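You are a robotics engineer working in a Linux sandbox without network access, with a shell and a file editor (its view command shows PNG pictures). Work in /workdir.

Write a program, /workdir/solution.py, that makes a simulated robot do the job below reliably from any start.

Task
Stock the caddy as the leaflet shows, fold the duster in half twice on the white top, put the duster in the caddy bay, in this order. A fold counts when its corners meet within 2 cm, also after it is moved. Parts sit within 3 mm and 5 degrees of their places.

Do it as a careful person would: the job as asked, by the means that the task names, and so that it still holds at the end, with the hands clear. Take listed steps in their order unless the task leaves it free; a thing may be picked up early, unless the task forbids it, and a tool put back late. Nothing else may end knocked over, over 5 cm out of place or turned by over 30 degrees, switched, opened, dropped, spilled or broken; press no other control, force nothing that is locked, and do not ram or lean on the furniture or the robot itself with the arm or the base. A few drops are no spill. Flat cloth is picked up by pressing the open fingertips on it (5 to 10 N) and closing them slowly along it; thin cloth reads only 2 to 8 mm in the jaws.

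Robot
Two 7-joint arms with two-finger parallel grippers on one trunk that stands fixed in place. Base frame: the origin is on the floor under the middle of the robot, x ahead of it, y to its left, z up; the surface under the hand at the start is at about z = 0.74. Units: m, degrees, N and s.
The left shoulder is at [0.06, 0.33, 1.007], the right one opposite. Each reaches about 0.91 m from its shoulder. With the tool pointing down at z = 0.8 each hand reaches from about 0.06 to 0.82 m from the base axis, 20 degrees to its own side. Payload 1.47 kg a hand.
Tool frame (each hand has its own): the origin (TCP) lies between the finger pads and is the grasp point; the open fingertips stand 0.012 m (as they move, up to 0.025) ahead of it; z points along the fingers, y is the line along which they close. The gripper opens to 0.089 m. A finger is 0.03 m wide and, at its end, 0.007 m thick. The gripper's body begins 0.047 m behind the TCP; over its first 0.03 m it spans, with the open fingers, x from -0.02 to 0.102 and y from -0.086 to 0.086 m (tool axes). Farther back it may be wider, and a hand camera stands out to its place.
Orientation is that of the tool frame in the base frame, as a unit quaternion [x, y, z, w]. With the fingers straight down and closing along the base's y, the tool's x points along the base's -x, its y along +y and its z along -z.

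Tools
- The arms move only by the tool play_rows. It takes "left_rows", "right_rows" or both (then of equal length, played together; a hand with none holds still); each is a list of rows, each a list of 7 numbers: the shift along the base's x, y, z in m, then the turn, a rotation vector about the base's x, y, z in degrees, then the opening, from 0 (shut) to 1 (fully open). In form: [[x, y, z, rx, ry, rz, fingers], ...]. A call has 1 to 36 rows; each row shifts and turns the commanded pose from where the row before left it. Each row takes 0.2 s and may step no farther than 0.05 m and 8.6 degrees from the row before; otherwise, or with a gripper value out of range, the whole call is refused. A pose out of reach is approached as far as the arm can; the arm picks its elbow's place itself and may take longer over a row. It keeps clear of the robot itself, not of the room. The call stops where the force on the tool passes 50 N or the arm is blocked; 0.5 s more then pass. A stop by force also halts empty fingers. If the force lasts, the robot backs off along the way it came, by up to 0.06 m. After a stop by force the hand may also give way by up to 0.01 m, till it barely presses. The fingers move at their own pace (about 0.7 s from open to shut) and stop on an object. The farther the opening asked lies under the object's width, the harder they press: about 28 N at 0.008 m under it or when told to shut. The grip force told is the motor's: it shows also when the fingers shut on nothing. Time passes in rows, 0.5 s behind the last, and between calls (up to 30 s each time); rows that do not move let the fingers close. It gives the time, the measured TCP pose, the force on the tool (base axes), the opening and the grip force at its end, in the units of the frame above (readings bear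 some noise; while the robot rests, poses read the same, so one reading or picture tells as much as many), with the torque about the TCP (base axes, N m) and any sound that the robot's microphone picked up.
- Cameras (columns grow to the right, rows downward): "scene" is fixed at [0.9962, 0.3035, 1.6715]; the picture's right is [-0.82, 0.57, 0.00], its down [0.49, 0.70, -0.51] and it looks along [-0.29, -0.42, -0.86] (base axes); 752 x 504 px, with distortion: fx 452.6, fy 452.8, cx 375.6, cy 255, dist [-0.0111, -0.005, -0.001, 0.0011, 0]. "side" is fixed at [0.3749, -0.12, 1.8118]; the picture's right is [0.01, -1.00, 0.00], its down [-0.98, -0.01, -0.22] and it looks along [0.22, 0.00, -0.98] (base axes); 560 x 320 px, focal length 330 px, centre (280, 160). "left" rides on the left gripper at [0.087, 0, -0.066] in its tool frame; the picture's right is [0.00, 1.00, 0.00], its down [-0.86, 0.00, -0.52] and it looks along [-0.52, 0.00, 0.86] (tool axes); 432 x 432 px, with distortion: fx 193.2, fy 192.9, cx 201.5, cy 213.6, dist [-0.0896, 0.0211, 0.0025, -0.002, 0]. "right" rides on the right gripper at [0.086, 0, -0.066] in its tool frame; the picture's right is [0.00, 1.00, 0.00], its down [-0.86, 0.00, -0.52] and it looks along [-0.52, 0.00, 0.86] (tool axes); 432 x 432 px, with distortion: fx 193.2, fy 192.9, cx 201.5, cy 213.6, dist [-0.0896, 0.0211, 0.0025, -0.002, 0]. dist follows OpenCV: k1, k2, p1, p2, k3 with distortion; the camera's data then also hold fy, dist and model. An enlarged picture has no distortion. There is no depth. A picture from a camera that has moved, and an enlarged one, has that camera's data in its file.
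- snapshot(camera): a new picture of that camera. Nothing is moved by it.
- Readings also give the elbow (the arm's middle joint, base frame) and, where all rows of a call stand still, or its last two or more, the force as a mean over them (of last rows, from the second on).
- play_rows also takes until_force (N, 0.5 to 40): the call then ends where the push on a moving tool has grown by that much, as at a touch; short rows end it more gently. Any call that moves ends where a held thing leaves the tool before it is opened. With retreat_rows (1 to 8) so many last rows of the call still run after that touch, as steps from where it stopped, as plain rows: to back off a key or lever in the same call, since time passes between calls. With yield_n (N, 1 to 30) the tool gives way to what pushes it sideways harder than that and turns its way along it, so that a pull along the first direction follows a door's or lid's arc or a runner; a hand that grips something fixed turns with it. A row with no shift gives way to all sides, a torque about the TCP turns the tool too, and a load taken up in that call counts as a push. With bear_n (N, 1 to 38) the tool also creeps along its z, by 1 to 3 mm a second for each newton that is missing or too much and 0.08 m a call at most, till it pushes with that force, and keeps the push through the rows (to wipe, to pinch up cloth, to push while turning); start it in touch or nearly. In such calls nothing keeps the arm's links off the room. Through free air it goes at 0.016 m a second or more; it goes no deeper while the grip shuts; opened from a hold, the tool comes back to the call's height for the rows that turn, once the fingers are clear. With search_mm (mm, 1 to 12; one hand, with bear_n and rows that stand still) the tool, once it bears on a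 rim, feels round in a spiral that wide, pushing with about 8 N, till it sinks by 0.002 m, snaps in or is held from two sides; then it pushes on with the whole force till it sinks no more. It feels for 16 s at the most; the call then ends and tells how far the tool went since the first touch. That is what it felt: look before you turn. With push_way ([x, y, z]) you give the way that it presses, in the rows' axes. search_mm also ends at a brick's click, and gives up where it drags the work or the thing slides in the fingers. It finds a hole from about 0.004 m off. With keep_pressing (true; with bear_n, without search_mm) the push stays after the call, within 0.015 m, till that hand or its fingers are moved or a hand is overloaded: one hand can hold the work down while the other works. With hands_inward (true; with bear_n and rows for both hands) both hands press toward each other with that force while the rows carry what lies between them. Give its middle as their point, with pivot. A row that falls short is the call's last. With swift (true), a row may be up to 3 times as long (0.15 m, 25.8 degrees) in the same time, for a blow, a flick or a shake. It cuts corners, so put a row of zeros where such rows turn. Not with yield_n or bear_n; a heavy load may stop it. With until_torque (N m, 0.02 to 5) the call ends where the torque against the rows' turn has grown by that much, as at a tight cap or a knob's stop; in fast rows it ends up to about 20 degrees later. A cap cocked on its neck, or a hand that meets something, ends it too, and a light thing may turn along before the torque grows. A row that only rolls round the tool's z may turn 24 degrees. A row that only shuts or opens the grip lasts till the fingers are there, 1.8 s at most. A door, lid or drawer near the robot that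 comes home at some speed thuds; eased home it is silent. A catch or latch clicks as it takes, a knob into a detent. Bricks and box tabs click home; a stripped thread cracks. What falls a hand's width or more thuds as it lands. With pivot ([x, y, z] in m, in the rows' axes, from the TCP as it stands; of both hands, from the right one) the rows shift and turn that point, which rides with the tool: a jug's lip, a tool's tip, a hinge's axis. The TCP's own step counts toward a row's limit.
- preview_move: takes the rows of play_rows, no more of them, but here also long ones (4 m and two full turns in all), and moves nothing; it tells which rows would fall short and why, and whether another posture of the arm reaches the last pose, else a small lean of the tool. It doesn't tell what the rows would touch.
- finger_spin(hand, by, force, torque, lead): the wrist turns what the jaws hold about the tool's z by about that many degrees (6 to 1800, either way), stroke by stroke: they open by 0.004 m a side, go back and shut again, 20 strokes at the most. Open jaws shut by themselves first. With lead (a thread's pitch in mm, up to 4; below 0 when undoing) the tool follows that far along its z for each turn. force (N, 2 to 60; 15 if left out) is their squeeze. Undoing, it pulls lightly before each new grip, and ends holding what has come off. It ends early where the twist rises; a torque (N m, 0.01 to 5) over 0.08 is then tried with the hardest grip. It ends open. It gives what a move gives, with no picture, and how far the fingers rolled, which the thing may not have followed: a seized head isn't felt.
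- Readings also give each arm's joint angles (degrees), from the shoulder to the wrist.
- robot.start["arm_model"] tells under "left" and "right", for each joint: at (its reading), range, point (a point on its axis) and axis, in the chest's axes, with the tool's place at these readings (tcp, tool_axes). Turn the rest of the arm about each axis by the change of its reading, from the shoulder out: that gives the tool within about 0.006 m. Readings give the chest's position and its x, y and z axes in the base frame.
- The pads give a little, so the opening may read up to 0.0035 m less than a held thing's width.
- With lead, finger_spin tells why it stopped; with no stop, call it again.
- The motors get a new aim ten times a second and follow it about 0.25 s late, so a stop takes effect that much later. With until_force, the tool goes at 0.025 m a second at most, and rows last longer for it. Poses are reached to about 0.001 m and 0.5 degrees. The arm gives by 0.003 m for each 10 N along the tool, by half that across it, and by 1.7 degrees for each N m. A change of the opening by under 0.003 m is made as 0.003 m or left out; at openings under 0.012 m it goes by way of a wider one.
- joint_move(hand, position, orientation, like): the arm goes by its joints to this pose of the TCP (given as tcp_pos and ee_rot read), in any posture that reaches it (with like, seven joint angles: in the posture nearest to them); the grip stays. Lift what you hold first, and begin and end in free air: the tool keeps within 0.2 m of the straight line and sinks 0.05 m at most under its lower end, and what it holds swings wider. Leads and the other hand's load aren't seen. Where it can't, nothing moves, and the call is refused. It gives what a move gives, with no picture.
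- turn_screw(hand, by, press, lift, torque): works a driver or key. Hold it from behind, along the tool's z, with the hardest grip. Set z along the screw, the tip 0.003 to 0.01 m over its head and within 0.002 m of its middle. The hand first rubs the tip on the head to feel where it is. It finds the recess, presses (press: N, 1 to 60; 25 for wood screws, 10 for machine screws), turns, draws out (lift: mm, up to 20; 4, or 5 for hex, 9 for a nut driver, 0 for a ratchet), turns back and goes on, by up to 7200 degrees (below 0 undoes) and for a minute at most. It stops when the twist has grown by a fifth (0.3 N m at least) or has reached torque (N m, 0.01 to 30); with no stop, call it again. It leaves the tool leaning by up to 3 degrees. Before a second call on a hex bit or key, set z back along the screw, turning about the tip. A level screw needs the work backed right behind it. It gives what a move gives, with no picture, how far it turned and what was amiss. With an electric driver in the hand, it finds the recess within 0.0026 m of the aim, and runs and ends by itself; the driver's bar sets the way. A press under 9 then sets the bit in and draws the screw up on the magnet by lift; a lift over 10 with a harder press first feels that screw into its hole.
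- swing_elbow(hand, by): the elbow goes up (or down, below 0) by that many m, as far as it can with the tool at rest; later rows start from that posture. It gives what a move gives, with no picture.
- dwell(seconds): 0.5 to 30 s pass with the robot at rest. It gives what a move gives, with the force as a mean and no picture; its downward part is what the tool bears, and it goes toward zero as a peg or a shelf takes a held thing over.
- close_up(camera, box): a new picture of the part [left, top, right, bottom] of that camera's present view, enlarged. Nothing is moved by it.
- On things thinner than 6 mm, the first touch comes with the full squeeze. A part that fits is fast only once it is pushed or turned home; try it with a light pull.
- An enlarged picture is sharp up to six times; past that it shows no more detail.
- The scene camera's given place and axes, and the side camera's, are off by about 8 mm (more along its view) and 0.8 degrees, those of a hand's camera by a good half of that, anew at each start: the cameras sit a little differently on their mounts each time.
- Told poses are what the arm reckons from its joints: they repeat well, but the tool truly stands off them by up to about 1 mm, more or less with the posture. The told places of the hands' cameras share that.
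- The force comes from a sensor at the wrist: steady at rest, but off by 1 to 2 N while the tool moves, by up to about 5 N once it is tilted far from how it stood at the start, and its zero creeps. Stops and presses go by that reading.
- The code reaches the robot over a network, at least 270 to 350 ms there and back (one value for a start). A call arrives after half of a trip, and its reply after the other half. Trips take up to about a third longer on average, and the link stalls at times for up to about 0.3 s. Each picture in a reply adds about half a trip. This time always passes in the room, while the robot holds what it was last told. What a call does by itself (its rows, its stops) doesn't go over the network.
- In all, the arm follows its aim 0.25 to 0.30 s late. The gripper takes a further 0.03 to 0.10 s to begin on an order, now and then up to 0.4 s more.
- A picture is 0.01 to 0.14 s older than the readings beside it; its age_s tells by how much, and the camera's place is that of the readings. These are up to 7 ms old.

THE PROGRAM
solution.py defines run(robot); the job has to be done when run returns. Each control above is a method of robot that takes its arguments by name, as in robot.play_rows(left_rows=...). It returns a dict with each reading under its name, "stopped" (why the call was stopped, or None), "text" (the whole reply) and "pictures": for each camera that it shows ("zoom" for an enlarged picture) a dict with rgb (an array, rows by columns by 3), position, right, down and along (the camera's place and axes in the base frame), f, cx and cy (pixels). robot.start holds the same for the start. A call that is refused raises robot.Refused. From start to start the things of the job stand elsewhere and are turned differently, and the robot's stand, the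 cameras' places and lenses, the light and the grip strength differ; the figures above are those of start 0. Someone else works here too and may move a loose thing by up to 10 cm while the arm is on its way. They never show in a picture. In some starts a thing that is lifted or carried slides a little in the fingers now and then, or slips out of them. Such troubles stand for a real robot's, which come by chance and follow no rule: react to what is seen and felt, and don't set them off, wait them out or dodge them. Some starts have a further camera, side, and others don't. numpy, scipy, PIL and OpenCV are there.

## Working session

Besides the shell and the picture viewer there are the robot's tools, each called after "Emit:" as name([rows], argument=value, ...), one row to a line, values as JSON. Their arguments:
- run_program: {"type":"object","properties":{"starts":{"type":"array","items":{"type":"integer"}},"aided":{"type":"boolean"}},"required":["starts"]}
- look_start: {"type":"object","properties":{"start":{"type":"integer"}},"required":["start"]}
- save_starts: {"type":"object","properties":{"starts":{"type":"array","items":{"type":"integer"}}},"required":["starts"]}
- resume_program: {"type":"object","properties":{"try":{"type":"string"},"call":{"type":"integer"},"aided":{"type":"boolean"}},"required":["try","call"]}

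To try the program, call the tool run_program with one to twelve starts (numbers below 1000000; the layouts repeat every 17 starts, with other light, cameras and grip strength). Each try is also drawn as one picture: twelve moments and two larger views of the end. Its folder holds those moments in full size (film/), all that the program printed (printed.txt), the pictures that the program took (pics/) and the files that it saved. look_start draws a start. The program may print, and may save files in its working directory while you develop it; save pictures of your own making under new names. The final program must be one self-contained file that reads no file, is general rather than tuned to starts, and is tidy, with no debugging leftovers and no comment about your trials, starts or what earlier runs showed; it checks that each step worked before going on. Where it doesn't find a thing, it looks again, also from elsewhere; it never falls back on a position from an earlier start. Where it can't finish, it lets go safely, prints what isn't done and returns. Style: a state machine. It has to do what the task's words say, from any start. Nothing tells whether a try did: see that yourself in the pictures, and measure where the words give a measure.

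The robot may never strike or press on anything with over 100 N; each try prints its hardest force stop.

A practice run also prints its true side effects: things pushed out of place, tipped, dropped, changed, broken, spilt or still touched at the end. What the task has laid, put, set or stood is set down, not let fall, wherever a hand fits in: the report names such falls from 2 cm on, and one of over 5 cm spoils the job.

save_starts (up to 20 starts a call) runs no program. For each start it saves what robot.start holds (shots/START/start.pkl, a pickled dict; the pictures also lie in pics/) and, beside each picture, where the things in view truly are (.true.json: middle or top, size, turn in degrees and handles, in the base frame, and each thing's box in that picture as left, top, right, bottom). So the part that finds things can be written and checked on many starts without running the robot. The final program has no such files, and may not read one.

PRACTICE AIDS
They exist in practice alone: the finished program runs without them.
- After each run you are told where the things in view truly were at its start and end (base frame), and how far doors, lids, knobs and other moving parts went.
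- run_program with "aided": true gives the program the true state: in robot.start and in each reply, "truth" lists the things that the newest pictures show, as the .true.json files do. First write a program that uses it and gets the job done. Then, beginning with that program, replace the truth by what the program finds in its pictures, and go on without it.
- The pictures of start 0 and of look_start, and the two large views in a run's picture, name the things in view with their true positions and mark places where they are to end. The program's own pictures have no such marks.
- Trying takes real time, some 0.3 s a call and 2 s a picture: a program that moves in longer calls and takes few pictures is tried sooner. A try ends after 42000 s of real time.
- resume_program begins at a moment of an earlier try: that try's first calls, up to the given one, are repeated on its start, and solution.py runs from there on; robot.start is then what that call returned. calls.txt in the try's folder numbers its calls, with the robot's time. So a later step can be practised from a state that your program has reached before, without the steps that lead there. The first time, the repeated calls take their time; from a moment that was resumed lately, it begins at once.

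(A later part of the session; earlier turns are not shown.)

```bash
cd /workdir/dev; cat cloth.py fold.py
```

```text
# ---------------------------------------------------------------- seeing the duster

SQUARE = 0.336

Edge = collections.namedtuple("Edge", "middle along inward length")
Tip = collections.namedtuple("Tip", "point way merit")
Box = collections.namedtuple("Box", "middle yaw size outer lack")


def is_yellow(view):
    return view.yellow > 0.17


def corner_spread(view, corner, first, second):
    """At a folded corner whose edges leave it these two ways: how blunt it is, and how far within it the top layer ends."""
    step = 0.0005
    steps = np.arange(-50, 130) * step
    points = corner + steps[:, None, None] * first + steps[:, None] * second
    cells = np.argwhere(ndimage.binary_opening((view.sample(view.yellow, points) > 0.12) & view.clear(points))[:120, :120])
    if not len(cells) or cells.min(0).max() > 90:
        return np.full(2, np.inf)
    light = np.log(view.sample(view.light, points) + 0.02)
    shadows = np.max([ndimage.gaussian_filter(light, wide) - ndimage.gaussian_filter(light, narrow)
                      for wide, narrow in (((3, 5), (1, 5)), ((5, 3), (5, 1)))], axis=0)
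    diagonal = cells.min(0)[:, None] + np.arange(80)
    lines = np.flatnonzero(shadows[tuple(diagonal)] > 0.016)
    return step * np.array([np.linalg.norm(cells - cells.min(0), axis=1).min(), lines.max(initial=0)])


class Outline:
    """The duster's silhouette on a level; its area is zero if the views do not show it."""

    def __init__(self, views, level):
        self.views, self.level, self.plan = views, level, Plan([0.3, -0.7], [1.1, 0.6], 0.002)
        cover, self.seen = self.plan.mean(views, level, is_yellow)
        labels, _ = ndimage.label(cover > 0.5)
        sizes = np.bincount(labels.ravel())[1:] * self.plan.step ** 2
        self.area = sizes.max(initial=0.0) * (sizes.max(initial=0.0) > 0.005)
        if self.area:
            mask = ndimage.binary_fill_holes(labels == sizes.argmax() + 1)
            self.whole = bool(self.seen[ndimage.binary_dilation(mask, iterations=2)].all())
            self.middle = at_height(self.plan.xy[mask].mean(0), 0.0)
            inside, outside = ndimage.distance_transform_edt(mask), ndimage.distance_transform_edt(~mask)
            self.depths = ndimage.gaussian_filter(np.where(mask, inside - 0.5, 0.5 - outside), 0.7) * self.plan.step
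            cells = max(cv2.findContours(mask.astype(np.uint8), cv2.RETR_EXTERNAL, cv2.CHAIN_APPROX_NONE)[0], key=len)
            self.rim = np.pad(self.plan.place(cells[:, 0, ::-1]), ((0, 0), (0, 1)))

    def depth(self, points):
        """How far points lie within the outline; below zero outside it."""
        points = np.asarray(points, float)
        return self.plan.read(self.depths, points.reshape(-1, 3)).reshape(points.shape[:-1])

    def span(self, point, way):
        """Where a line through the point first enters the outline and last leaves it."""
        steps = np.arange(-0.4, 0.4, 0.0005)
        inside = steps[self.depth(point + steps[:, None] * way) > 0]
        return np.array([inside[0], inside[-1]]) if len(inside) else np.zeros(2)

    def vertices(self, tolerance):
        hull = cv2.convexHull(self.rim[:, :2].astype(np.float32))
        return np.pad(cv2.approxPolyDP(hull, tolerance, True)[:, 0].astype(float), ((0, 0), (0, 1)))

    def full_edges(self):
        """The straight stretches that are as long as a side of the duster and have square ends."""
        vertices = self.vertices(0.012)
        for a, b in zip(vertices, np.roll(vertices, 1, 0)):
            middle, along, half = (a + b) / 2, unit(b - a), math.dist(a, b) / 2
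            if half < 0.1:
                continue
            for reach in (0.016, 0.009, 0.006):
                inward = np.cross(along, UP) * np.sign(np.cross(along, UP) @ (self.middle - middle))
                s, t = (self.rim - middle) @ along, (self.rim - middle) @ inward
                near = (np.abs(t) < reach) & (np.abs(s) < half - 0.012)
                if near.sum() > 20:
                    slope, offset = np.polyfit(s[near], t[near], 1)
                    middle, along = middle + offset * inward, unit(along + slope * inward)
            middle = middle - inward * self.plan.step / 2
            first, second = (self.span(middle + d * inward, along) for d in (0.018, 0.048))
            ends = 1.6 * first - 0.6 * second
            edge = Edge(middle + ends.mean() * along, along, inward, ends[1] - ends[0])
            line = edge.middle + np.linspace(-0.45, 0.45, 30)[:, None] * edge.length * along
            if (abs(edge.length - SQUARE + 0.01) < 0.035 and np.abs(first - second).max() < 0.012
                    and np.abs(self.depth(line)).max() < 0.02):
                yield edge

    def crisp(self, edge):
        """Whether the outline fills both corners at the ends of an edge."""
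        corners = edge.middle + np.outer((-0.5, 0.5), edge.along) * edge.length
        note("crisp", self.depth(corners).round(4))
        return self.depth(corners).min() > -0.009

    def box(self):
        """The rectangle that fits the outline, the size of the one that holds it all, and how far the rim falls short."""
        middle, _, yaw = cv2.minAreaRect(self.rim[:, :2].astype(np.float32) * 1000)

        def local(p):
            return (self.rim[:, :2] - p[:2]) @ turn([0, 0, p[2]])[:2, :2]

        start = np.array([*np.divide(middle, 1000), wrap(yaw, 90), 0, 0])
        start[3:] = np.ptp(local(start), axis=0) / 2
        scale = np.array([0.001, 0.001, 0.5, 0.001, 0.001])
        fit, off = robust_fit(lambda p: (np.abs(local(p)) - p[3:]).max(1), start, scale, start, 30 * scale, 0.003)
        return Box(at_height(fit, 0.0), fit[2], 2 * fit[3:] + self.plan.step, 2 * start[3:] + self.plan.step, -off.min())

    def creases(self):
        """How sharply the light changes in each cell, as it does at a fold or at a layer's edge."""
        light = np.log(self.plan.mean(self.views, self.level, lambda view: view.light)[0] + 0.02)
        return np.hypot(*np.gradient(ndimage.gaussian_filter(light, 0.7)))

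    def smooth(self):
        """Whether no flap lies turned back on the duster."""
        note("smooth", np.sort(self.creases()[self.depths > 0.022])[-15:-14])
        return (self.creases()[self.depths > 0.022] > 0.07).sum() < 15

    def tips(self):
        """The points that stand out, each with the way it points and how much it looks like a free, flat corner."""
        creases = self.creases()
        rings = self.rim[:, None, None] + np.array([0.016, 0.032, 0.05])[:, None, None] * spokes(48)
        inside = self.depth(rings) > 0
        shares = inside.mean(2)
        sharpness = ndimage.gaussian_filter1d(shares.mean(1), 1.0, mode="wrap")
        found = []
        for i in np.flatnonzero((sharpness == ndimage.minimum_filter1d(sharpness, 25, mode="wrap")) & (sharpness < 0.44)):
            away = np.linalg.norm(self.plan.xy - self.rim[i, :2], axis=-1)
            patch = (away < 0.06) & (self.depths > 0.006)
            if patch.sum() > 20 and self.seen[away < 0.012].all():
                rough, stubby = np.sqrt(np.mean(creases[patch] ** 2)), max(0.135 - math.dist(self.rim[i], self.middle), 0)
                merit = 1 - 4 * np.abs(shares[i] - 0.25).mean() - 8 * rough - 10 * stubby
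                found.append(Tip(self.rim[i], unit(self.rim[i] - rings[i][inside[i]].mean(0)), merit))
        return sorted(found, key=lambda tip: -tip.merit)

    def foothold(self, target, closing, gap, margin):
        """The place nearest to the target at which both open fingertips stand on the duster, or None."""
        places = Plan(target - 0.07, target + 0.07, 0.002).at(0.0).reshape(-1, 3)
        places = places[np.minimum(*(self.depth(places + s * gap * closing) for s in (0.5, -0.5))) > margin]
        return places[np.linalg.norm(places - target, axis=1).argmin()] if len(places) else None

    def agreement(self, view, place):
        """The share of the surroundings of a place in which a newer view shows the duster where this outline has it."""
        points = Plan(place - 0.09, place + 0.09, 0.004).at(self.level)
        depth = self.depth(points)
        telling = view.clear(points) & (np.abs(depth) > 0.008) & (np.abs(depth) < 0.035)
        same = (view.sample(is_yellow(view).astype(np.float32), points) > 0.5) == (depth > 0)
        return same[telling].mean() if telling.any() else 1.0


# ---------------------------------------------------------------- handling the duster

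PINCH_AHEAD, TOW = 0.022, 0.028
ONE_LAYER, TWO_LAYERS, FOUR_LAYERS = 0.0014, 0.0032, (0.0034, 0.007)
SCOOP = [(-0.042, 0.04, 0.07), (-0.042, -0.04, 0.07), (-0.006, -0.04, 0.07), (-0.006, -0.022, 0.05), (-0.008, -0.008, 0.034),
         (-0.01, -0.002, 0.02)]
LOW_POSTURE = [70, 15, -35, 165, 12, -57, 108]


class Pair:
    """Both hands as one body, placed by the point midway between their fingertips, a yaw and a forward lean."""

    def __init__(self, rig):
        self.rig = rig
        left, right = self.tips()
        self.middle, self.half = (left + right) / 2, math.dist(left[:2], right[:2]) / 2
        self.yaw, self.lean, self.least_gap = wrap(bearing_of(left - right) - 90), 0.0, 0.001
        self.axes = {side: turn([0, 0, -self.yaw]) @ rig.axes(side) for side in SIDES}

    def tips(self):
        return [self.rig.pos(side) + PINCH_AHEAD * self.rig.axes(side)[:, 2] for side in SIDES]

    def splay(self, left, right):
        """From the next move on, the cameras face outward and the fingers lean inward by these angles."""
        self.axes = {"left": tool_axes(90, -left), "right": tool_axes(-90, -right)}

    def upright(self):
        """From the next move on, the fingers point straight down but for the pair's lean, with the cameras not facing inward."""
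        for side, out in OUTWARD.items():
            outward = 90 + wrap(out * bearing_of(self.axes[side][:, 0]) - 90)
            self.axes[side] = tool_axes(out * np.clip(outward, 0, 90))

    def pose(self, side, middle, yaw, lean):
        axes = turn([0, 0, yaw]) @ turn([0, -lean, 0]) @ self.axes[side]
        return middle + OUTWARD[side] * self.half * heading(yaw + 90) - PINCH_AHEAD * axes[:, 2], axes

    def go(self, *way, gap=None, **options):
        """Goes through (middle, yaw, lean) waypoints, turning in small steps so that the hands keep their distance."""
        steps = []
        for middle, yaw, lean in way:
            count = max(1, math.ceil(abs(yaw - self.yaw) / 8))
            steps += zip(*(np.linspace(a, b, count + 1)[1:] for a, b in ((self.middle, middle), (self.yaw, yaw), (self.lean, lean))))
            self.middle, self.yaw, self.lean = middle, yaw, lean
        return self.rig.move(**{side: [(*self.pose(side, *step), gap) for step in steps] for side in SIDES}, **options)

    def carry(self, *way, **options):
        stopped = self.go(*way, **options)
        if min(self.rig.gap(side) for side in SIDES) < self.least_gap:
            raise Slip("the duster slipped out of the fingers")
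        if stopped and stopped != SHORT:
            raise Trouble("the hands were stopped on their way")

    def stretch(self, half):
        """Parts the hands until the cloth between them is just taut."""
        self.half = half
        self.go((self.middle, self.yaw, self.lean), until_force=2)
        self.half = math.dist(*self.tips()) / 2 - 0.004


class Folder:
    """Opens the duster out, folds it and puts it in the bay."""

    def __init__(self, bench):
        self.bench, self.rig = bench, bench.rig
        self.main = bench.hand
        self.other = "left" if self.main == "right" else "right"
        self.out = OUTWARD[self.other]
        self.square_on = -math.degrees(math.atan(bench.front[1]))
        self.centre = bench.caddy.origin[1] + 0.395 * self.out
        self.seen_at = self.centre + 0.1 * self.out
        self.disturbed, self.hint, self.dice = False, (np.zeros(3), 0.0), np.random.default_rng(0)

    def place(self, depth, aside, height):
        """A point by its distance behind the top's edge, from the work's centre line away from the caddy, and over the top."""
        y = self.centre + aside * self.out
        return np.array([self.bench.front[0] + self.bench.front[1] * y + depth, y, self.bench.top + height])

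    def holds(self, side):
        return self.rig.asked[side] < 0.001 < self.rig.gap(side)

    def view(self, depth, y):
        eye = at_height(self.place(depth, (y - self.centre) * self.out, 0), self.bench.top + 0.34)
        corners = at_height(eye, self.bench.top) + [[0.33, 0.27, 0], [-0.12, -0.27, 0]]
        return self.bench.look_down(eye, 0, corners)

    def seen_from(self):
        """The y at which the camera is as nearly over the duster as it gets beside the other hand."""
        return self.out * min(self.seen_at * self.out, self.centre * self.out + 0.12)

    def look(self, thickness=0.003):
        """The duster's outline, from more places if the first view does not show all of it."""
        views = []
        for depth, y in ((0.05, self.seen_from()), (0.16, self.centre + 0.12 * self.out), (0.0, self.centre - 0.1 * self.out),
                         (0.1, self.bench.caddy.origin[1])):
            views.append(self.view(depth, y))
            outline = Outline(views, self.bench.top + thickness)
            if outline.area and outline.whole:
                break
        if not outline.area:
            raise Trouble("the duster was not found")
        note("outline", round(outline.area / SQUARE ** 2, 2), outline.whole, outline.middle[:2])
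        self.seen_at = outline.middle[1]
        return outline

    def look_closer(self, outline):
        """Adds a view from above the duster's far side, which trims off what only seems to be covered by raised folds."""
        view = self.view(min(self.bench.inland(outline.rim).max() - 0.04, 0.26), self.seen_from())
        closer = Outline(outline.views + [view], outline.level)
        return closer if closer.area else outline

    def corner_spread(self, box, aside, height, steepest):
        """Judges a near corner of the folded duster from beyond it, where the edges of its layers face the camera."""
        first, second = heading(box.yaw), -aside * self.out * heading(box.yaw + 90)
        corner = at_height(box.middle - (box.size[0] * first + box.size[1] * second) / 2, self.bench.top + height)
        yaw = bearing_of(-first - second)
        side, idle = (self.other, self.main) if aside > 0 else (self.main, self.other)
        poses = [eye_pose(corner + 0.2 * turn(angle * heading(yaw + 90)) @ UP, yaw, 26 - angle) for angle in range(steepest, -30, -4)]
        self.bench.park(idle)
        self.bench.travel(*next((pose for pose in poses if self.rig.slack(side, *pose) > 0.005), poses[-1]), FULL_GAP, side)
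        spread = corner_spread(self.rig.look(side, around(corner - 0.015 * heading(yaw), 0.06)), corner, first, second)
        note("CORNER", corner[:2].round(4).tolist(), round(yaw, 1), steepest, (spread * 1e3).round(1))
        self.bench.park(side)
< truncated lines 271-335 >
...= {side: spot for side, spot in spots.items() if rig.gap(side) < ONE_LAYER}
            if not spots:
                self.disturbed = True
                return
        raise Trouble("the fingers did not get hold of the duster")

    def release(self, sides, gap, back=0.0):
        """Opens the fingers, draws them back along their length and parks the hands."""
        rig = self.rig
        rig.move(**{side: [(None, None, gap)] for side in sides}, least=4)
        clear = {side: rig.pos(side) - back * rig.axes(side)[:, 2] for side in sides}
        rig.move(**{side: [(p,), (p + 0.08 * UP,)] for side, p in clear.items()}, speed=0.09)
        for side in sides:
            self.bench.park(side, over_top=True)

    def set_down(self, pair, way, speed, gap, back=0.0):
        """Carries the duster to its place and lets go of it there, but nowhere else."""
        pair.carry(*way, speed=speed)
        if math.dist(np.mean(pair.tips(), axis=0), pair.middle) > 0.02:
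            raise Trouble("the hands did not get to where the duster is laid")
        self.release(SIDES, gap, back)

    def trail(self, side):
        """Lets the duster hang from one hand and draws it out along the top, away from the caddy."""
        rig, high = self.rig, (self.place(0.11, -0.13, 0.45), tool_axes(self.square_on, 45))
        end, lean = (self.place(0.15, 0.32, 0.04), 10) if side == self.other else (self.place(0.15, 0.12, 0.04), 35)
        lifted = at_height(rig.pos(side), max(rig.pos(side)[2], self.bench.top + 0.19))
        if rig.go(side, (lifted, tool_axes(rig.azimuth(side, lifted), 30)), high, speed=0.16, settle=3):
            self.bench.travel(*high, side=side)
        way = (end + [0, -0.06 * self.out, 0.025], tool_axes(rig.azimuth(side, end), lean)), (end,)
        if rig.go(side, *way, speed=0.13):
            self.bench.travel(end, way[0][1], side=side)
        self.seen_at = self.centre + 0.06 * self.out

    def put_down(self):
        """Lays whatever is held of the duster on the free part of the top, by one hand, and clears the hands away."""
        keepers = [side for side in (self.other, self.main) if self.holds(side) and self.disturbed][:1]
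        for side in SIDES:
            if side not in keepers:
                self.release([side], max(self.rig.asked[side], 0.04))
        for side in keepers:
            with contextlib.suppress(Slip):
                self.trail(side)
            self.release([side], 0.05)

    def tip_spots(self, outline, side, tip):
        """The ways in which a hand can pinch a tip, as (merit, spot), the best first."""
        found = []
        for yaw in OUTWARD[side] * np.arange(-60, 121, 15):
            closing = heading(yaw + 90)
            spot = self.reach(side, outline.foothold(tip.point, closing, 0.046, 0.006), yaw)
            if spot:
                deepest = max(math.dist(tip.point, spot[0] + s * closing) for s in (0.023, -0.023))
                found.append((tip.merit - 8 * max(deepest - 0.055, 0) - 0.3 * max(0.7 - abs(closing @ tip.way), 0)
                              - 0.002 * abs(spot[2]) - 0.0005 * abs(yaw - 50 * OUTWARD[side]), spot))
        return sorted(found, key=lambda way: -way[0])

    def hands_fit(self, *poses):
        """Whether two hands and their wrists keep clear of each other."""
        hands = [tcp + hand_points(0.06) @ axes.T for tcp, axes in poses]
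        wrists = [tcp - np.linspace(0.1, 0.25, 4)[:, None] * axes[:, 2] for tcp, axes in poses]
        return all(np.linalg.norm(a[:, None] - b, axis=-1).min() > room for (a, b), room in ((hands, 0.05), (wrists, 0.15)))

    def tips_of(self, outline, whim):
        """The outline's tips; `whim` brings chance into their merits, so that a failed choice is not repeated for ever."""
        tips = [tip._replace(merit=tip.merit + whim * self.dice.normal()) for tip in outline.tips()]
        note("tips", [(t.point[:2].round(3).tolist(), round(float(t.merit), 2)) for t in tips])
        return tips

    def pair_spots(self, outline, whim):
        """Pinches on two clean tips that lie about as far apart as two corners do, or None."""
        tips = self.tips_of(outline, whim)
        ways = [[(tip, *way) for tip in tips for way in self.tip_spots(outline, side, tip)[:5] if way[0] > 0.62] for side in SIDES]
        pairs = [(merit_a + merit_b, left, right) for (a, merit_a, left), (b, merit_b, right) in itertools.product(*ways)
                 if 0.17 < math.dist(a.point, b.point) < 1.1 * SQUARE and unit(left[0] - right[0])[1] > 0.35]
        for _, *spots in sorted(pairs, key=lambda pair: -pair[0]):
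            if self.hands_fit(*(self.touch_pose(*spot, 0.05) for spot in spots)):
                return dict(zip(SIDES, spots))
        return None

    def draw_out(self, outline, whim):
        """Lets the duster hang by one tip and draws it out along the top, away from the caddy. Gives the holding hand."""
        rig, tips = self.rig, self.tips_of(outline, whim) + [Tip(outline.middle, heading(90), -1.0)]
        (known, worth), self.hint = self.hint, (np.zeros(3), 0.0)
        ways = sorted(((merit - 0.5 * (side == self.main) + worth * (math.dist(tip.point, known) < 0.08), side, spot)
                       for side in SIDES for tip in tips for merit, spot in self.tip_spots(outline, side, tip)[:1]),
                      key=lambda way: -way[0])
        if not ways:
            raise Trouble("the duster lies out of reach")
        _, side, spot = ways[0]
        self.pinch(outline, {side: spot}, 0.046, flat=False)
        if rig.gap(side) > TWO_LAYERS and len(ways) > 1 and ways[1][0] > 0.5:
            self.release([side], 0.046)
            _, side, spot = ways[1]
            self.pinch(outline, {side: spot}, 0.046, flat=False)
        self.trail(side)
        if not self.holds(side):
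            raise Slip("the duster slipped out of the fingers")
        return side

    def take_second_tip(self, whim, anyway):
        """With one tip held and the rest drawn out, pinches a tip at the side. Tells whether that was worth doing.

        Held by a free corner, the duster reaches nearly as far as its diagonal, to the opposite corner."""
        outline = Outline([self.view(0.05, self.seen_at)], self.bench.top + 0.006)
        if not outline.area:
            raise Trouble("the duster was not found")
        holding = self.rig.pos(self.other), self.rig.axes(self.other)
        held = at_height(holding[0], 0.0)
        tail = max(outline.rim, key=lambda point: math.dist(point, held))
        note("tail", tail[:2], math.dist(tail, held))
        if math.dist(tail, held) < SQUARE - 0.008 and not anyway:
            self.hint = held, -0.4
            return False
        opposite = np.interp(math.dist(tail, held), (0.29, 0.35), (0.0, 0.7))
        ways = [(merit - opposite * (math.dist(tip.point, tail) < 0.06) - 3 * max(0.24 - math.dist(tip.point, held), 0), spot)
                for tip in self.tips_of(outline, whim) if math.dist(tip.point, held) > 0.17
                for merit, spot in self.tip_spots(outline, self.main, tip)]
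        for _, spot in sorted(ways, key=lambda way: -way[0]):
            if self.hands_fit(holding, self.touch_pose(*spot, 0.05)):
                self.pinch(outline, {self.main: spot}, 0.046, flat=False)
                return True
        raise Trouble("no second tip of the duster could be reached")

    def edge_spots(self, outline, edge, depth, inset):
        """Pinches for both hands at the ends of a line that runs `depth` within an edge. None if out of reach."""
        along = edge.along * np.sign(edge.along[1])
        middle = edge.middle + depth * edge.inward
        low, high = outline.span(middle, along)
        spots = {"left": self.reach("left", middle + (high - inset) * along, bearing_of(along)),
                 "right": self.reach("right", middle + (low + inset) * along, bearing_of(-along))}
        return spots if all(spots.values()) and along[1] > 0.3 else None

    def lay_flat(self, shift, depth):
        """Hangs the duster from both hands before the top's edge and draws it over that edge, that far onto the top."""
        pair, yaw = Pair(self.rig), self.square_on
        pair.half = max(pair.half - 0.012, 0.08)
        pair.carry((pair.middle + 0.05 * UP, pair.yaw, 0), speed=0.12)
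        pair.upright()
        pair.carry((self.place(0.076, shift / 2, 0.375), yaw, 45), speed=0.15)
        pair.stretch(0.24)
        note("stretched", pair.half * 2)
        aside = pair.half - 0.16 + shift
        pair.carry((self.place(-0.035, aside, 0.32), yaw, 30), (self.place(-0.042, aside, 0.16), yaw, 10), speed=0.13)
        self.set_down(pair, [(self.place(0.088, aside, 0.068), yaw, 10), (self.place(depth - 0.007, aside, 0.024), yaw, 25),
                             (self.place(depth, aside, 0.014), yaw, 25)], 0.1, 0.04)
        self.seen_at = self.place(0, aside, 0)[1]

    def fold(self, aside, height):
        """Lifts the pinched middle line, hangs the halves before the top's edge and draws them over it, taut and even."""
        pair, yaw = Pair(self.rig), self.square_on
        pair.half -= 0.001
        lifted = at_height(pair.middle - 0.03 * heading(yaw), self.bench.top + 0.185)
        lean = 20 * (abs(pair.yaw - yaw) < 45)
        pair.carry((pair.middle + 0.03 * UP, pair.yaw, 0), (lifted, pair.yaw, lean), speed=0.08)
        pair.carry((self.place(0.06, aside, 0.185), yaw, lean), (self.place(-0.035, aside, 0.18), yaw, 20),
                   (self.place(-0.04, aside, 0.1), yaw, 10), speed=0.08, spin=25)
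        note("hanging")
        end = self.place(SQUARE / 2 - 0.008, aside, height)
        lean = next((lean for lean in range(-15, 20, 5)
                     if min(self.rig.slack(side, *pair.pose(side, end + 0.01 * UP, yaw, lean)) for side in SIDES) > 0.005), 20)
        way = (self.place(0.035, aside, 0.05), yaw, lean / 2), (end + [-0.007, 0, 0.008], yaw, lean), (end, yaw, lean)
        self.set_down(pair, way, 0.07, 0.03, 0.035)
        self.seen_at = end[1]

    def cross_spots(self, box):
        """Grips at both ends of the halved duster's short middle line. None if out of reach."""
        way = heading(box.yaw)
        crest = box.middle + box.size[0] / 2 * way
        spots = {self.other: self.reach(self.other, crest - 0.013 * way, box.yaw, (0,)),
                 self.main: (crest - (SQUARE / 2 - 0.014) * way, box.yaw, LEAN)}
        return spots if all(spots.values()) else None

    def pinch_both_layers(self, outline, spots):
        """Pinches the fold and tows it a little, which raises a ridge in both layers, and takes that ridge at the open edges."""
        rig, far, near = self.rig, self.other, self.main
        self.approach(outline, spots, 0.044, 0.85)
        self.press_and_close({far: spots[far]}, 0.044)
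        if rig.gap(far) > TWO_LAYERS:
            self.disturbed, start, tow = True, rig.pos(far) + 0.012 * UP, TOW * heading(spots[far][1])
            rig.go(far, (start,), (start + tow,), speed=0.05, settle=2)
            note("towed")
            tcp = self.touch_pose(*spots[near], 0.02)[0] + tow
            if not rig.go(near, (tcp + 0.05 * UP,), (tcp + 0.009 * UP,), speed=0.08):
                rig.go(near, (None, None, 0.0), least=5, settle=2)
        note("gaps", [rig.gap(side) for side in spots])
        note("took")
        if not (self.holds(far) and self.holds(near) and rig.gap(near) > TWO_LAYERS):
            self.release(SIDES, 0.045)
            raise Trouble("the fingers did not get hold of both layers")

    def shove(self, outline, box, yaw, twist, shift):
        """Presses the open fingertips on the folded duster and turns and slides it on the top."""
        rig, side, gap = self.rig, self.main, 0.08
        spot = self.reach(side, box.middle, yaw, (0,))
        if not spot:
            raise Trouble("the folded duster lies out of reach")
        self.bench.park(self.other)
        self.hover(side, spot, gap)
        if outline.agreement(rig.look(side), box.middle) < 0.85:
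            raise Trouble("the duster was no longer where it had been seen")
        rig.go(side, (self.touch_pose(*spot, gap)[0] + 0.01 * UP,), speed=0.1)
        rig.go(side, (None,), least=3, bear_n=5, push_way=DOWN)
        self.disturbed, start = True, rig.pos(side)
        way = [(start + t * shift, tool_axes(yaw + t * twist)) for t in (0.5, 1.0)]
        stopped = rig.go(side, *way, speed=0.05, spin=25, bear_n=5, push_way=DOWN)
        rig.go(side, (rig.pos(side) + 0.015 * UP, None, FULL_GAP), (rig.pos(side) + 0.09 * UP,))
        if stopped:
            raise Trouble("the duster could not be shifted")

    def take_overhang(self, box):
        """Scoops up the edges that droop over the top's edge and takes them by their faces, with both hands. Gives the pair."""
        rig, yaw = self.rig, self.square_on
        aside = (box.middle[1] - self.centre) * self.out

        def lead_lower_fingers(depth, height, gap):
            lower = tool_axes(yaw, 65) @ [-gap / 2, 0, tip_length(gap) - PINCH_AHEAD]
            speed = 0.1 if gap > 0.06 else 0.04
            return pair.go((self.place(depth, aside, height) - lower, yaw, 65), gap=gap, speed=speed, least=2)

        for side in SIDES:
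            self.bench.park(side)
        pair = Pair(rig)
        pair.splay(*(20, 12)[::self.out])
        rig.move(**{side: [(None, None, 0.07)] for side in SIDES})
        pair.half = 0.13
        for side in SIDES:
            rig.swing(side, *pair.pose(side, self.place(-0.02, aside, 0.15), yaw, 60), LOW_POSTURE)
        pair.half, pair.yaw = 0.065, yaw
        if not any(lead_lower_fingers(*stage) for stage in SCOOP):
            rig.move(**{side: [(None, None, 0.0)] for side in SIDES}, least=6, settle=2)
        note("gaps", [rig.gap(side) for side in SIDES])
        if not all(FOUR_LAYERS[0] < rig.gap(side) < FOUR_LAYERS[1] for side in SIDES):
            for depth in (-0.012, -0.045):
                lead_lower_fingers(depth, -0.012, 0.045)
            raise Trouble("the fingers did not get hold of all layers")
        self.disturbed, pair.least_gap = True, FOUR_LAYERS[0]
        pair.carry((self.place(0.003, aside, 0.04), yaw, 65), (self.place(0.083, aside, 0.14), yaw, 65),
                   (self.place(0.12, aside, 0.2), yaw, 65), speed=0.08)
        return pair

    def lay_in_bay(self, pair):
        """Carries the hanging duster over the bay and lays it in from the far wall toward the near one."""
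        caddy = self.bench.caddy

        def over_bay(ahead, height, lean):
            return caddy.world([Caddy.BAY_MIDDLE + ahead, 0.007 * self.out, height - Caddy.BLOCK]), caddy.yaw, lean

        pair.splay(*(34, -2)[::self.out])
        pair.carry(over_bay(0.06, 0.2, 65), speed=0.1, settle=2)
        self.rig.call("swing_elbow", hand=self.main, by=0.04)
        note("over bay")
        self.set_down(pair, [over_bay(0.06, 0.145, 65), over_bay(-0.018, 0.055, 48), over_bay(-0.045, 0.027, 28)], 0.06, 0.022, 0.06)
        self.seen_at = caddy.origin[1]
```

```bash
cd /workdir/dev; cat dbg.py res.py r1.py; cat base.py
```

```text
import pickle, os, traceback
np.set_printoptions(precision=4, suppress=True, linewidth=250)
T0 = time.time()
LOG = open('log.txt', 'a')
DBG = dict(pic=0, call=0, truth=None, rig=None)
def note(*a):
    print('  #', *[round(float(x), 4) if isinstance(x, (float, np.floating)) else x for x in a], file=LOG, flush=True)
def duster():
    for t in DBG['truth'] or []:
        if t['name'] == 'duster':
            return t
_call, _look = Rig.call, Rig.look
def call(self, name, **kw):
    DBG['rig'] = self
    try:
        r = _call(self, name, **kw)
    except Exception as e:
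        print('REFUSED', name, e, file=LOG, flush=True); DBG['call'] += 1
        raise
    DBG['call'] += 1
    if r.get('truth'): DBG['truth'] = r['truth']
    if r.get('pictures'):
        DBG['pic'] = DBG['call']
        p = dict(list(r['pictures'].values())[0]); os.makedirs('c', exist_ok=True)
        cv2.imwrite('c/%03d.png' % DBG['pic'], p.pop('rgb')[:, :, ::-1], [cv2.IMWRITE_PNG_COMPRESSION, 1]); pickle.dump(p, open('c/%03d.pkl' % DBG['pic'], 'wb'))
    else:
        s = self.state
        hs = [h for h in SIDES if h + '_rows' in kw or kw.get('hand') == h] or SIDES
        ex = [l[:170] for l in r['text'].split('\n') if not l.startswith(('time_s', 'left_', 'right_', 'chest', 'stops so far')) and 'joints allow' not in l and 'changed by as much' not in l]
        print(DBG['call'], name[:5], 't%s/%.0f' % (s['time_s'], time.time() - T0), *['|%s%s F%s g%.1f/%.0f J%s' % (h[0], self.pos(h), self.force(h), 1e3 * self.gap(h), s[h + '_grasp_force'], np.round(s[h + '_joint angles']).astype(int).tolist()) for h in hs], 'TOUCH' if 'changed by as much' in r['text'] else '', ex or '', file=LOG, flush=True)
    return r
def look(self, side, at=None):
    v = _look(self, side, at)
    pickle.dump(dict(gap=v.gap, white=v.white, mount=self.mount[side], side=side, truth=DBG['truth'], state={k: x for k, x in self.state.items() if k not in ('pictures', 'arm_model', 'text')}), open('c/m%03d.pkl' % DBG['pic'], 'wb'))
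    d = duster()
    print(DBG['call'], 'pic', side, (d['own_corners'], d['lies_open']) if d and DBG.get('cloth') else '', file=LOG, flush=True)
    return v
Rig.call, Rig.look = call, look
def scene(rig, cam='scene', box=None):
    rig.call('close_up', camera=cam, box=box) if box else rig.call('snapshot', camera=cam)
    d = duster()
    print(DBG['call'], 'pic', cam, (d['own_corners'], d['lies_open']) if d else '', file=LOG, flush=True)

def resumed(robot, start=3):
    class R: pass
    old = isinstance(start, int)
    R.start = pickle.load(open(f'/workdir/shots/{start}/start.pkl' if old else f'/workdir/runs/{start}/start.pkl', 'rb'))
    rig = Rig(R); rig.robot = robot; rig.state.update(robot.start)
    for s in SIDES: rig.asked[s] = rig.gap(s) if rig.gap(s) > 0.015 else 0.0
    b = Bench(rig)
    d = f'/workdir/runs/041_start{start}' if old else f'/workdir/runs/{start}'
    m = [x for x in (pickle.load(open(f, 'rb')) for f in sorted(glob.glob(d + '/c/m*.pkl'))[-6:]) if x['side'] == 'right'][-1]
    rig.mount['right'], rig.white['right'] = m['mount'], m['white']
    b.caddy = Caddy([0.857, -0.375, 0.768], 0.0); b.front = (0.5, 0.0)
    b.seated = {(k, i) for k in KINDS for i in k.seats}
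    DBG['cloth'] = True; DBG['truth'] = robot.start.get('truth'); DBG['call'] = DBG.get('first', 188)
    return rig, b
import glob
def own():
    return np.array(duster()['own_corners'])
def pinch(rig, side, xy, yaw, lean=0, gap=0.05, top=0.74):
    ax = tool_axes(yaw, lean)
    rig.travel(side, at_height(xy, top + 0.10), ax, gap, 0.93)
    rig.go(side, (at_height(xy, top + 0.04),))
    rig.go(side, (at_height(xy, top + 0.005),), until_force=4)
    rig.go(side, (None, None, 0.0), least=8, bear_n=6)
def side_look(rig, side, target, yaw, dist=0.4, lean=110):
    rig.travel(side, *aim_pose(np.array(target), dist, yaw, lean), None, 0.95)
    return rig.look(side)
def fwd(axes, deg): return turn([0, -deg, 0]) @ axes
def touch_tcp(xy, ax, gap, top=0.74):
    tip = tip_length(gap)
    lean = abs(ax[2, 0])
    off = ax @ [-0.014 * np.sign(ax[2, 0]) * min(1, lean / 0.2), 0, tip]
    return at_height(xy, top) - off
def pinch2(rig, gap=0.04, rows=6, force=6, **spots):
    goal = {s: (touch_tcp(xy, ax, gap), ax) for s, (xy, ax) in spots.items()}
    for s, (p, ax) in goal.items():
        rig.travel(s, p + 0.07 * UP, ax, gap, 0.93)
    for s, (p, ax) in goal.items():
        rig.go(s, (p + 0.012 * UP,))
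        rig.go(s, (p - 0.01 * UP,), until_force=4)
        rig.go(s, (None, None, 0.0), least=rows, bear_n=force, push_way=[0, 0, -1])
        rig.grip(s, 0.0)
        rig.go(s, (rig.pos(s) + 0.006 * UP,))
def top_view(rig, b, side='right', at=(0.67, 0.0)):
    rig.travel(side, *eye_pose([at[0] - 0.03, at[1], 1.08], 0), FULL_GAP, 0.95); rig.look(side, around([at[0], at[1], 0.74], 0.27))
def pinch3(rig, side, corner, along, across, ax, gap=0.028, inset=0.008, depth=0.016, rows=5, force=6):
    """closes along `along` (pointing into the cloth); inner finger stays."""
    lean = abs(ax[2, 0]) > 0.05
    mid = corner + (inset + gap / 2) * along + across * (depth - (0.006 if lean else 0.015))
    p = touch_tcp(mid, ax, gap)
    rig.travel(side, p + 0.07 * UP, ax, gap, 0.93)
    rig.go(side, (p + 0.012 * UP,))
    rig.go(side, (p - 0.01 * UP,), until_force=4)
    rig.go(side, (rig.pos(side) + along * gap / 2, None, 0.0), least=rows, bear_n=force, push_way=[0, 0, -1])
    rig.go(side, (rig.pos(side) + 0.008 * UP,), settle=2)
def dirs(i, j, k):
    c = own(); return c[i], unit(at_height(c[j] - c[i], 0)), unit(at_height(c[k] - c[i], 0))
def pinch4(rig, side, corner, along, across, ax, gap=0.036, inset=0.005, depth=0.022, force=6, keep=0.5):
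    lean = abs(ax[2, 0]) > 0.05
    mid = corner + (inset + gap / 2) * along + across * (depth - (0.006 if lean else 0.015))
    p = touch_tcp(mid, ax, gap)
    rig.travel(side, p + 0.07 * UP, ax, gap, 0.93)
    rig.go(side, (p + 0.012 * UP,))
    rig.go(side, (p - 0.01 * UP,), until_force=4)
    rig.go(side, (rig.pos(side) + along * (gap - 0.013) * keep, None, 0.013), least=3, bear_n=force, push_way=[0, 0, -1])
    rig.go(side, (None, None, 0.0), bear_n=force, push_way=[0, 0, -1])
    rig.go(side, (rig.pos(side) + 0.008 * UP,))
def both(rig, y, *way, mid=0.03, **kw):
    return rig.move(left=[([x, mid + y, z], fwd(tool_axes(90, 0), l)) for x, z, l in way], right=[([x, mid - y, z], fwd(tool_axes(-90, 0), l)) for x, z, l in way], **kw)
def pinch5(rig, gap=0.044, force=8, **spots):
    goal = {s: (touch_tcp(xy, ax, gap), ax) for s, (xy, ax) in spots.items()}
    for s, (p, ax) in goal.items():
        rig.travel(s, p + 0.07 * UP, ax, gap, 0.93)
    rig.move(**{s: [(p + 0.008 * UP, ax)] for s, (p, ax) in goal.items()}, speed=0.1)
    rig.move(**{s: [(None,)] for s in goal}, least=3, bear_n=force, push_way=[0, 0, -1])
    rig.move(**{s: [(None, None, 0.0)] for s in goal}, least=5, bear_n=force, push_way=[0, 0, -1])
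    rig.move(**{s: [(rig.pos(s) + 0.008 * UP,)] for s in goal}, settle=2)
def pair(mid, psi, half, lean=0, sl=0, sr=0):
    e = heading(psi + 90); F = turn(-lean * e); mid = np.array(mid, float)
    return (mid + half * e, F @ tool_axes(psi + 90, sl)), (mid - half * e, F @ tool_axes(psi - 90, sr))
def duo(rig, *poses, **kw):
    return rig.move(left=[p[0] for p in poses], right=[p[1] for p in poses], **kw)
def release(rig, gap=0.04, sides=SIDES):
    rig.move(**{s: [(None, None, gap)] for s in sides}, least=4)
    rig.move(**{s: [(rig.pos(s) + 0.08 * UP,)] for s in sides})
def tips(mid, psi, half, lean=0, sl=0, sr=0):
    return tuple((p - 0.022 * a[:, 2], a) for p, a in pair(mid, psi, half, lean, sl, sr))
def gaps(rig, tag, psi=0, cam='scene'):
    rig.call('snapshot', camera=cam); c = own(); B = np.array([heading(psi), heading(psi + 90), UP])
    note('GAP', tag, np.round(1e3 * B @ (c[0] - c[1])).astype(int), np.round(1e3 * B @ (c[3] - c[2])).astype(int), np.round(c.mean(0), 3), round(1e3 * math.dist(c[0], c[3])), round(1e3 * math.dist(c[1], c[2])))
def prev(rig, tag, **goal):
    rows = {s + '_rows': [[*map(float, p - rig.pos(s)), *map(float, turn_between(rig.axes(s), a)), 0.5]] for s, (p, a) in goal.items()}
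    try: t = rig.robot.preview_move(**rows)['text']
    except Exception as e: t = 'REF ' + str(e)
    DBG['call'] += 1
    note('PREV', tag, t[:230].replace('\n', ' '))
def four(rig, tag, cam='scene', box=None):
    rig.call('close_up', camera=cam, box=box) if box else rig.call('snapshot', camera=cam)
    c = own(); m = c.mean(0)
    note('FOUR', tag, np.round(m, 3), np.round(1e3 * (c - m)).astype(int).tolist(), 'max', round(1e3 * max(math.dist(a, b) for a in c for b in c)), duster()['lies_open'])
def back_off(rig, sides=SIDES, gap=0.02):
    rig.move(**{s: [(None, None, gap)] for s in sides}, least=3)
    rig.move(**{s: [(rig.pos(s) - 0.06 * rig.axes(s)[:, 2],), (rig.pos(s) - 0.06 * rig.axes(s)[:, 2] + 0.06 * UP,)] for s in sides}, speed=0.08)

_note = note
def note(*a):
    if a and a[0] in ('hanging', 'over bay', 'outline', 'tail', 'towed', 'took') and DBG.get('truth'):
        rig = DBG['rig']
        if a[0] in ('hanging', 'over bay'):
            rig.call('snapshot', camera='scene')
        elif a[0] in ('towed', 'took'):
            rig.look('right', around([0.56, 0.05, 0.75], 0.09))
        d = duster()
        if d:
            c = np.array(d['own_corners']); D = sorted(round(1e3 * math.dist(p, q)) for p, q in itertools.combinations(c, 2))
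            a = a + ('TRUE', D) + (np.round(1e3 * (c - [0.4965, 0, 0.74])).astype(int).tolist(),)
    _note(*a)
_init = Folder.__init__
def init(self, bench):
    _init(self, bench); self.dice = np.random.default_rng(int(bench.rig.lens['right']['rgb'].sum()) + int(bench.rig.state['time_s']))
Folder.__init__ = init
import random
def variant(name, values):
    v = random.SystemRandom().choice(values); note('VARIANT', name, v); return v
_cm = Job.corners_meet
def corners_meet(self, *a):
    ok = _cm(self, *a); note('VERDICT', self.state.name, ok)
    return ok
Job.corners_meet = corners_meet
_check_fold = Job.check_fold
def check_fold(self):
    self.open_out = lambda outline: outline
    try: nxt = _check_fold(self)
    finally: del self.open_out
    if nxt is State.STOW: note('F2 ACCEPT'); return nxt
    note('F2 REJECT')
    if AGAIN and duster():
        c = own()
        if max(math.dist(a, b) for a in c for b in c) < 0.035:
            self.corners_meet(nxt.box(), (-1,), 0.002, 42, 0.006)
            return State.STOW
    return self.open_out(nxt)
Job.check_fold = check_fold
_check_bay = Job.check_bay
def check_bay(self):
    nxt = _check_bay(self)
    if nxt is State.DONE:
        note('SUCCESS'); print('in bay', self.rig.state['time_s'])
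        if AGAIN and self.openings < self.OPENINGS - 3: self.lays = 9; return State.OPEN_OUT
    return nxt
Job.check_bay = check_bay
_check_stock = Job.check_stock
def check_stock(self):
    nxt = _check_stock(self)
    return State.DONE if nxt is State.OPEN_OUT and AGAIN < 0 else nxt
Job.check_stock = check_stock
def run(robot):
    import glob
    job = Job.__new__(Job)
    if robot.start.get('time_s', 0) > 1:
        start, first, state = RESUME
        DBG['first'] = first
        rig, b = resumed(robot, start); DBG['cloth'] = False; DBG['rig'] = rig
        b.front = (0.4965, 0.0)
        job.rig, job.bench, job.stocker, job.folder = rig, b, Stocker(b), Folder(b)
        job.state = State[state]; job.setbacks = job.openings = job.repeats = job.lays = 0; job.by_edge = False
    else:
        pickle.dump(dict(robot.start), open('start.pkl', 'wb'))
        job = Job(robot)
    job.OPENINGS = LIMIT
    try:
        job.run()
    except Exception:
        note(traceback.format_exc()); print('CRASH')
import collections
import contextlib
import enum
import functools
import itertools
import math
import time

import cv2
import numpy as np
from scipy import ndimage, optimize
from scipy.spatial.transform import Rotation

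UP = np.array([0.0, 0.0, 1.0])
DOWN = [0.0, 0.0, -1.0]
FULL_GAP = 0.0889
SIDES = ("left", "right")
OUTWARD = {"left": 1, "right": -1}
LEAN = 30.0


def unit(v):
    v = np.asarray(v, float)
    return v / max(np.linalg.norm(v), 1e-12)


def heading(yaw):
    return np.array([math.cos(math.radians(yaw)), math.sin(math.radians(yaw)), 0.0])


def bearing_of(v):
    return math.degrees(math.atan2(v[1], v[0]))


def wrap(angle, period=360.0):
    return (angle + period / 2) % period - period / 2


def at_height(p, z):
    return np.array([p[0], p[1], z], float)


def turn(rotvec_deg):
    return Rotation.from_rotvec(rotvec_deg, degrees=True).as_matrix()


def turn_between(a, b):
    return Rotation.from_matrix(b @ a.T).as_rotvec(degrees=True)


def tool_axes(yaw, lean=0.0, roll=0.0):
    """Tool axes with the camera on the side of `yaw` and the fingers leaning that way by `lean`."""
    h, t = heading(yaw), math.radians(lean)
    z = math.sin(t) * h - math.cos(t) * UP
    x = math.cos(t) * h + math.sin(t) * UP
    return turn(h * roll) @ np.column_stack([x, np.cross(z, x), z])


def tip_length(gap):
    """How far the fingertips stand ahead of the TCP at this opening."""
    return 0.012 + math.sqrt(0.055 ** 2 - (gap / 2 - 0.009) ** 2) - 0.042
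```

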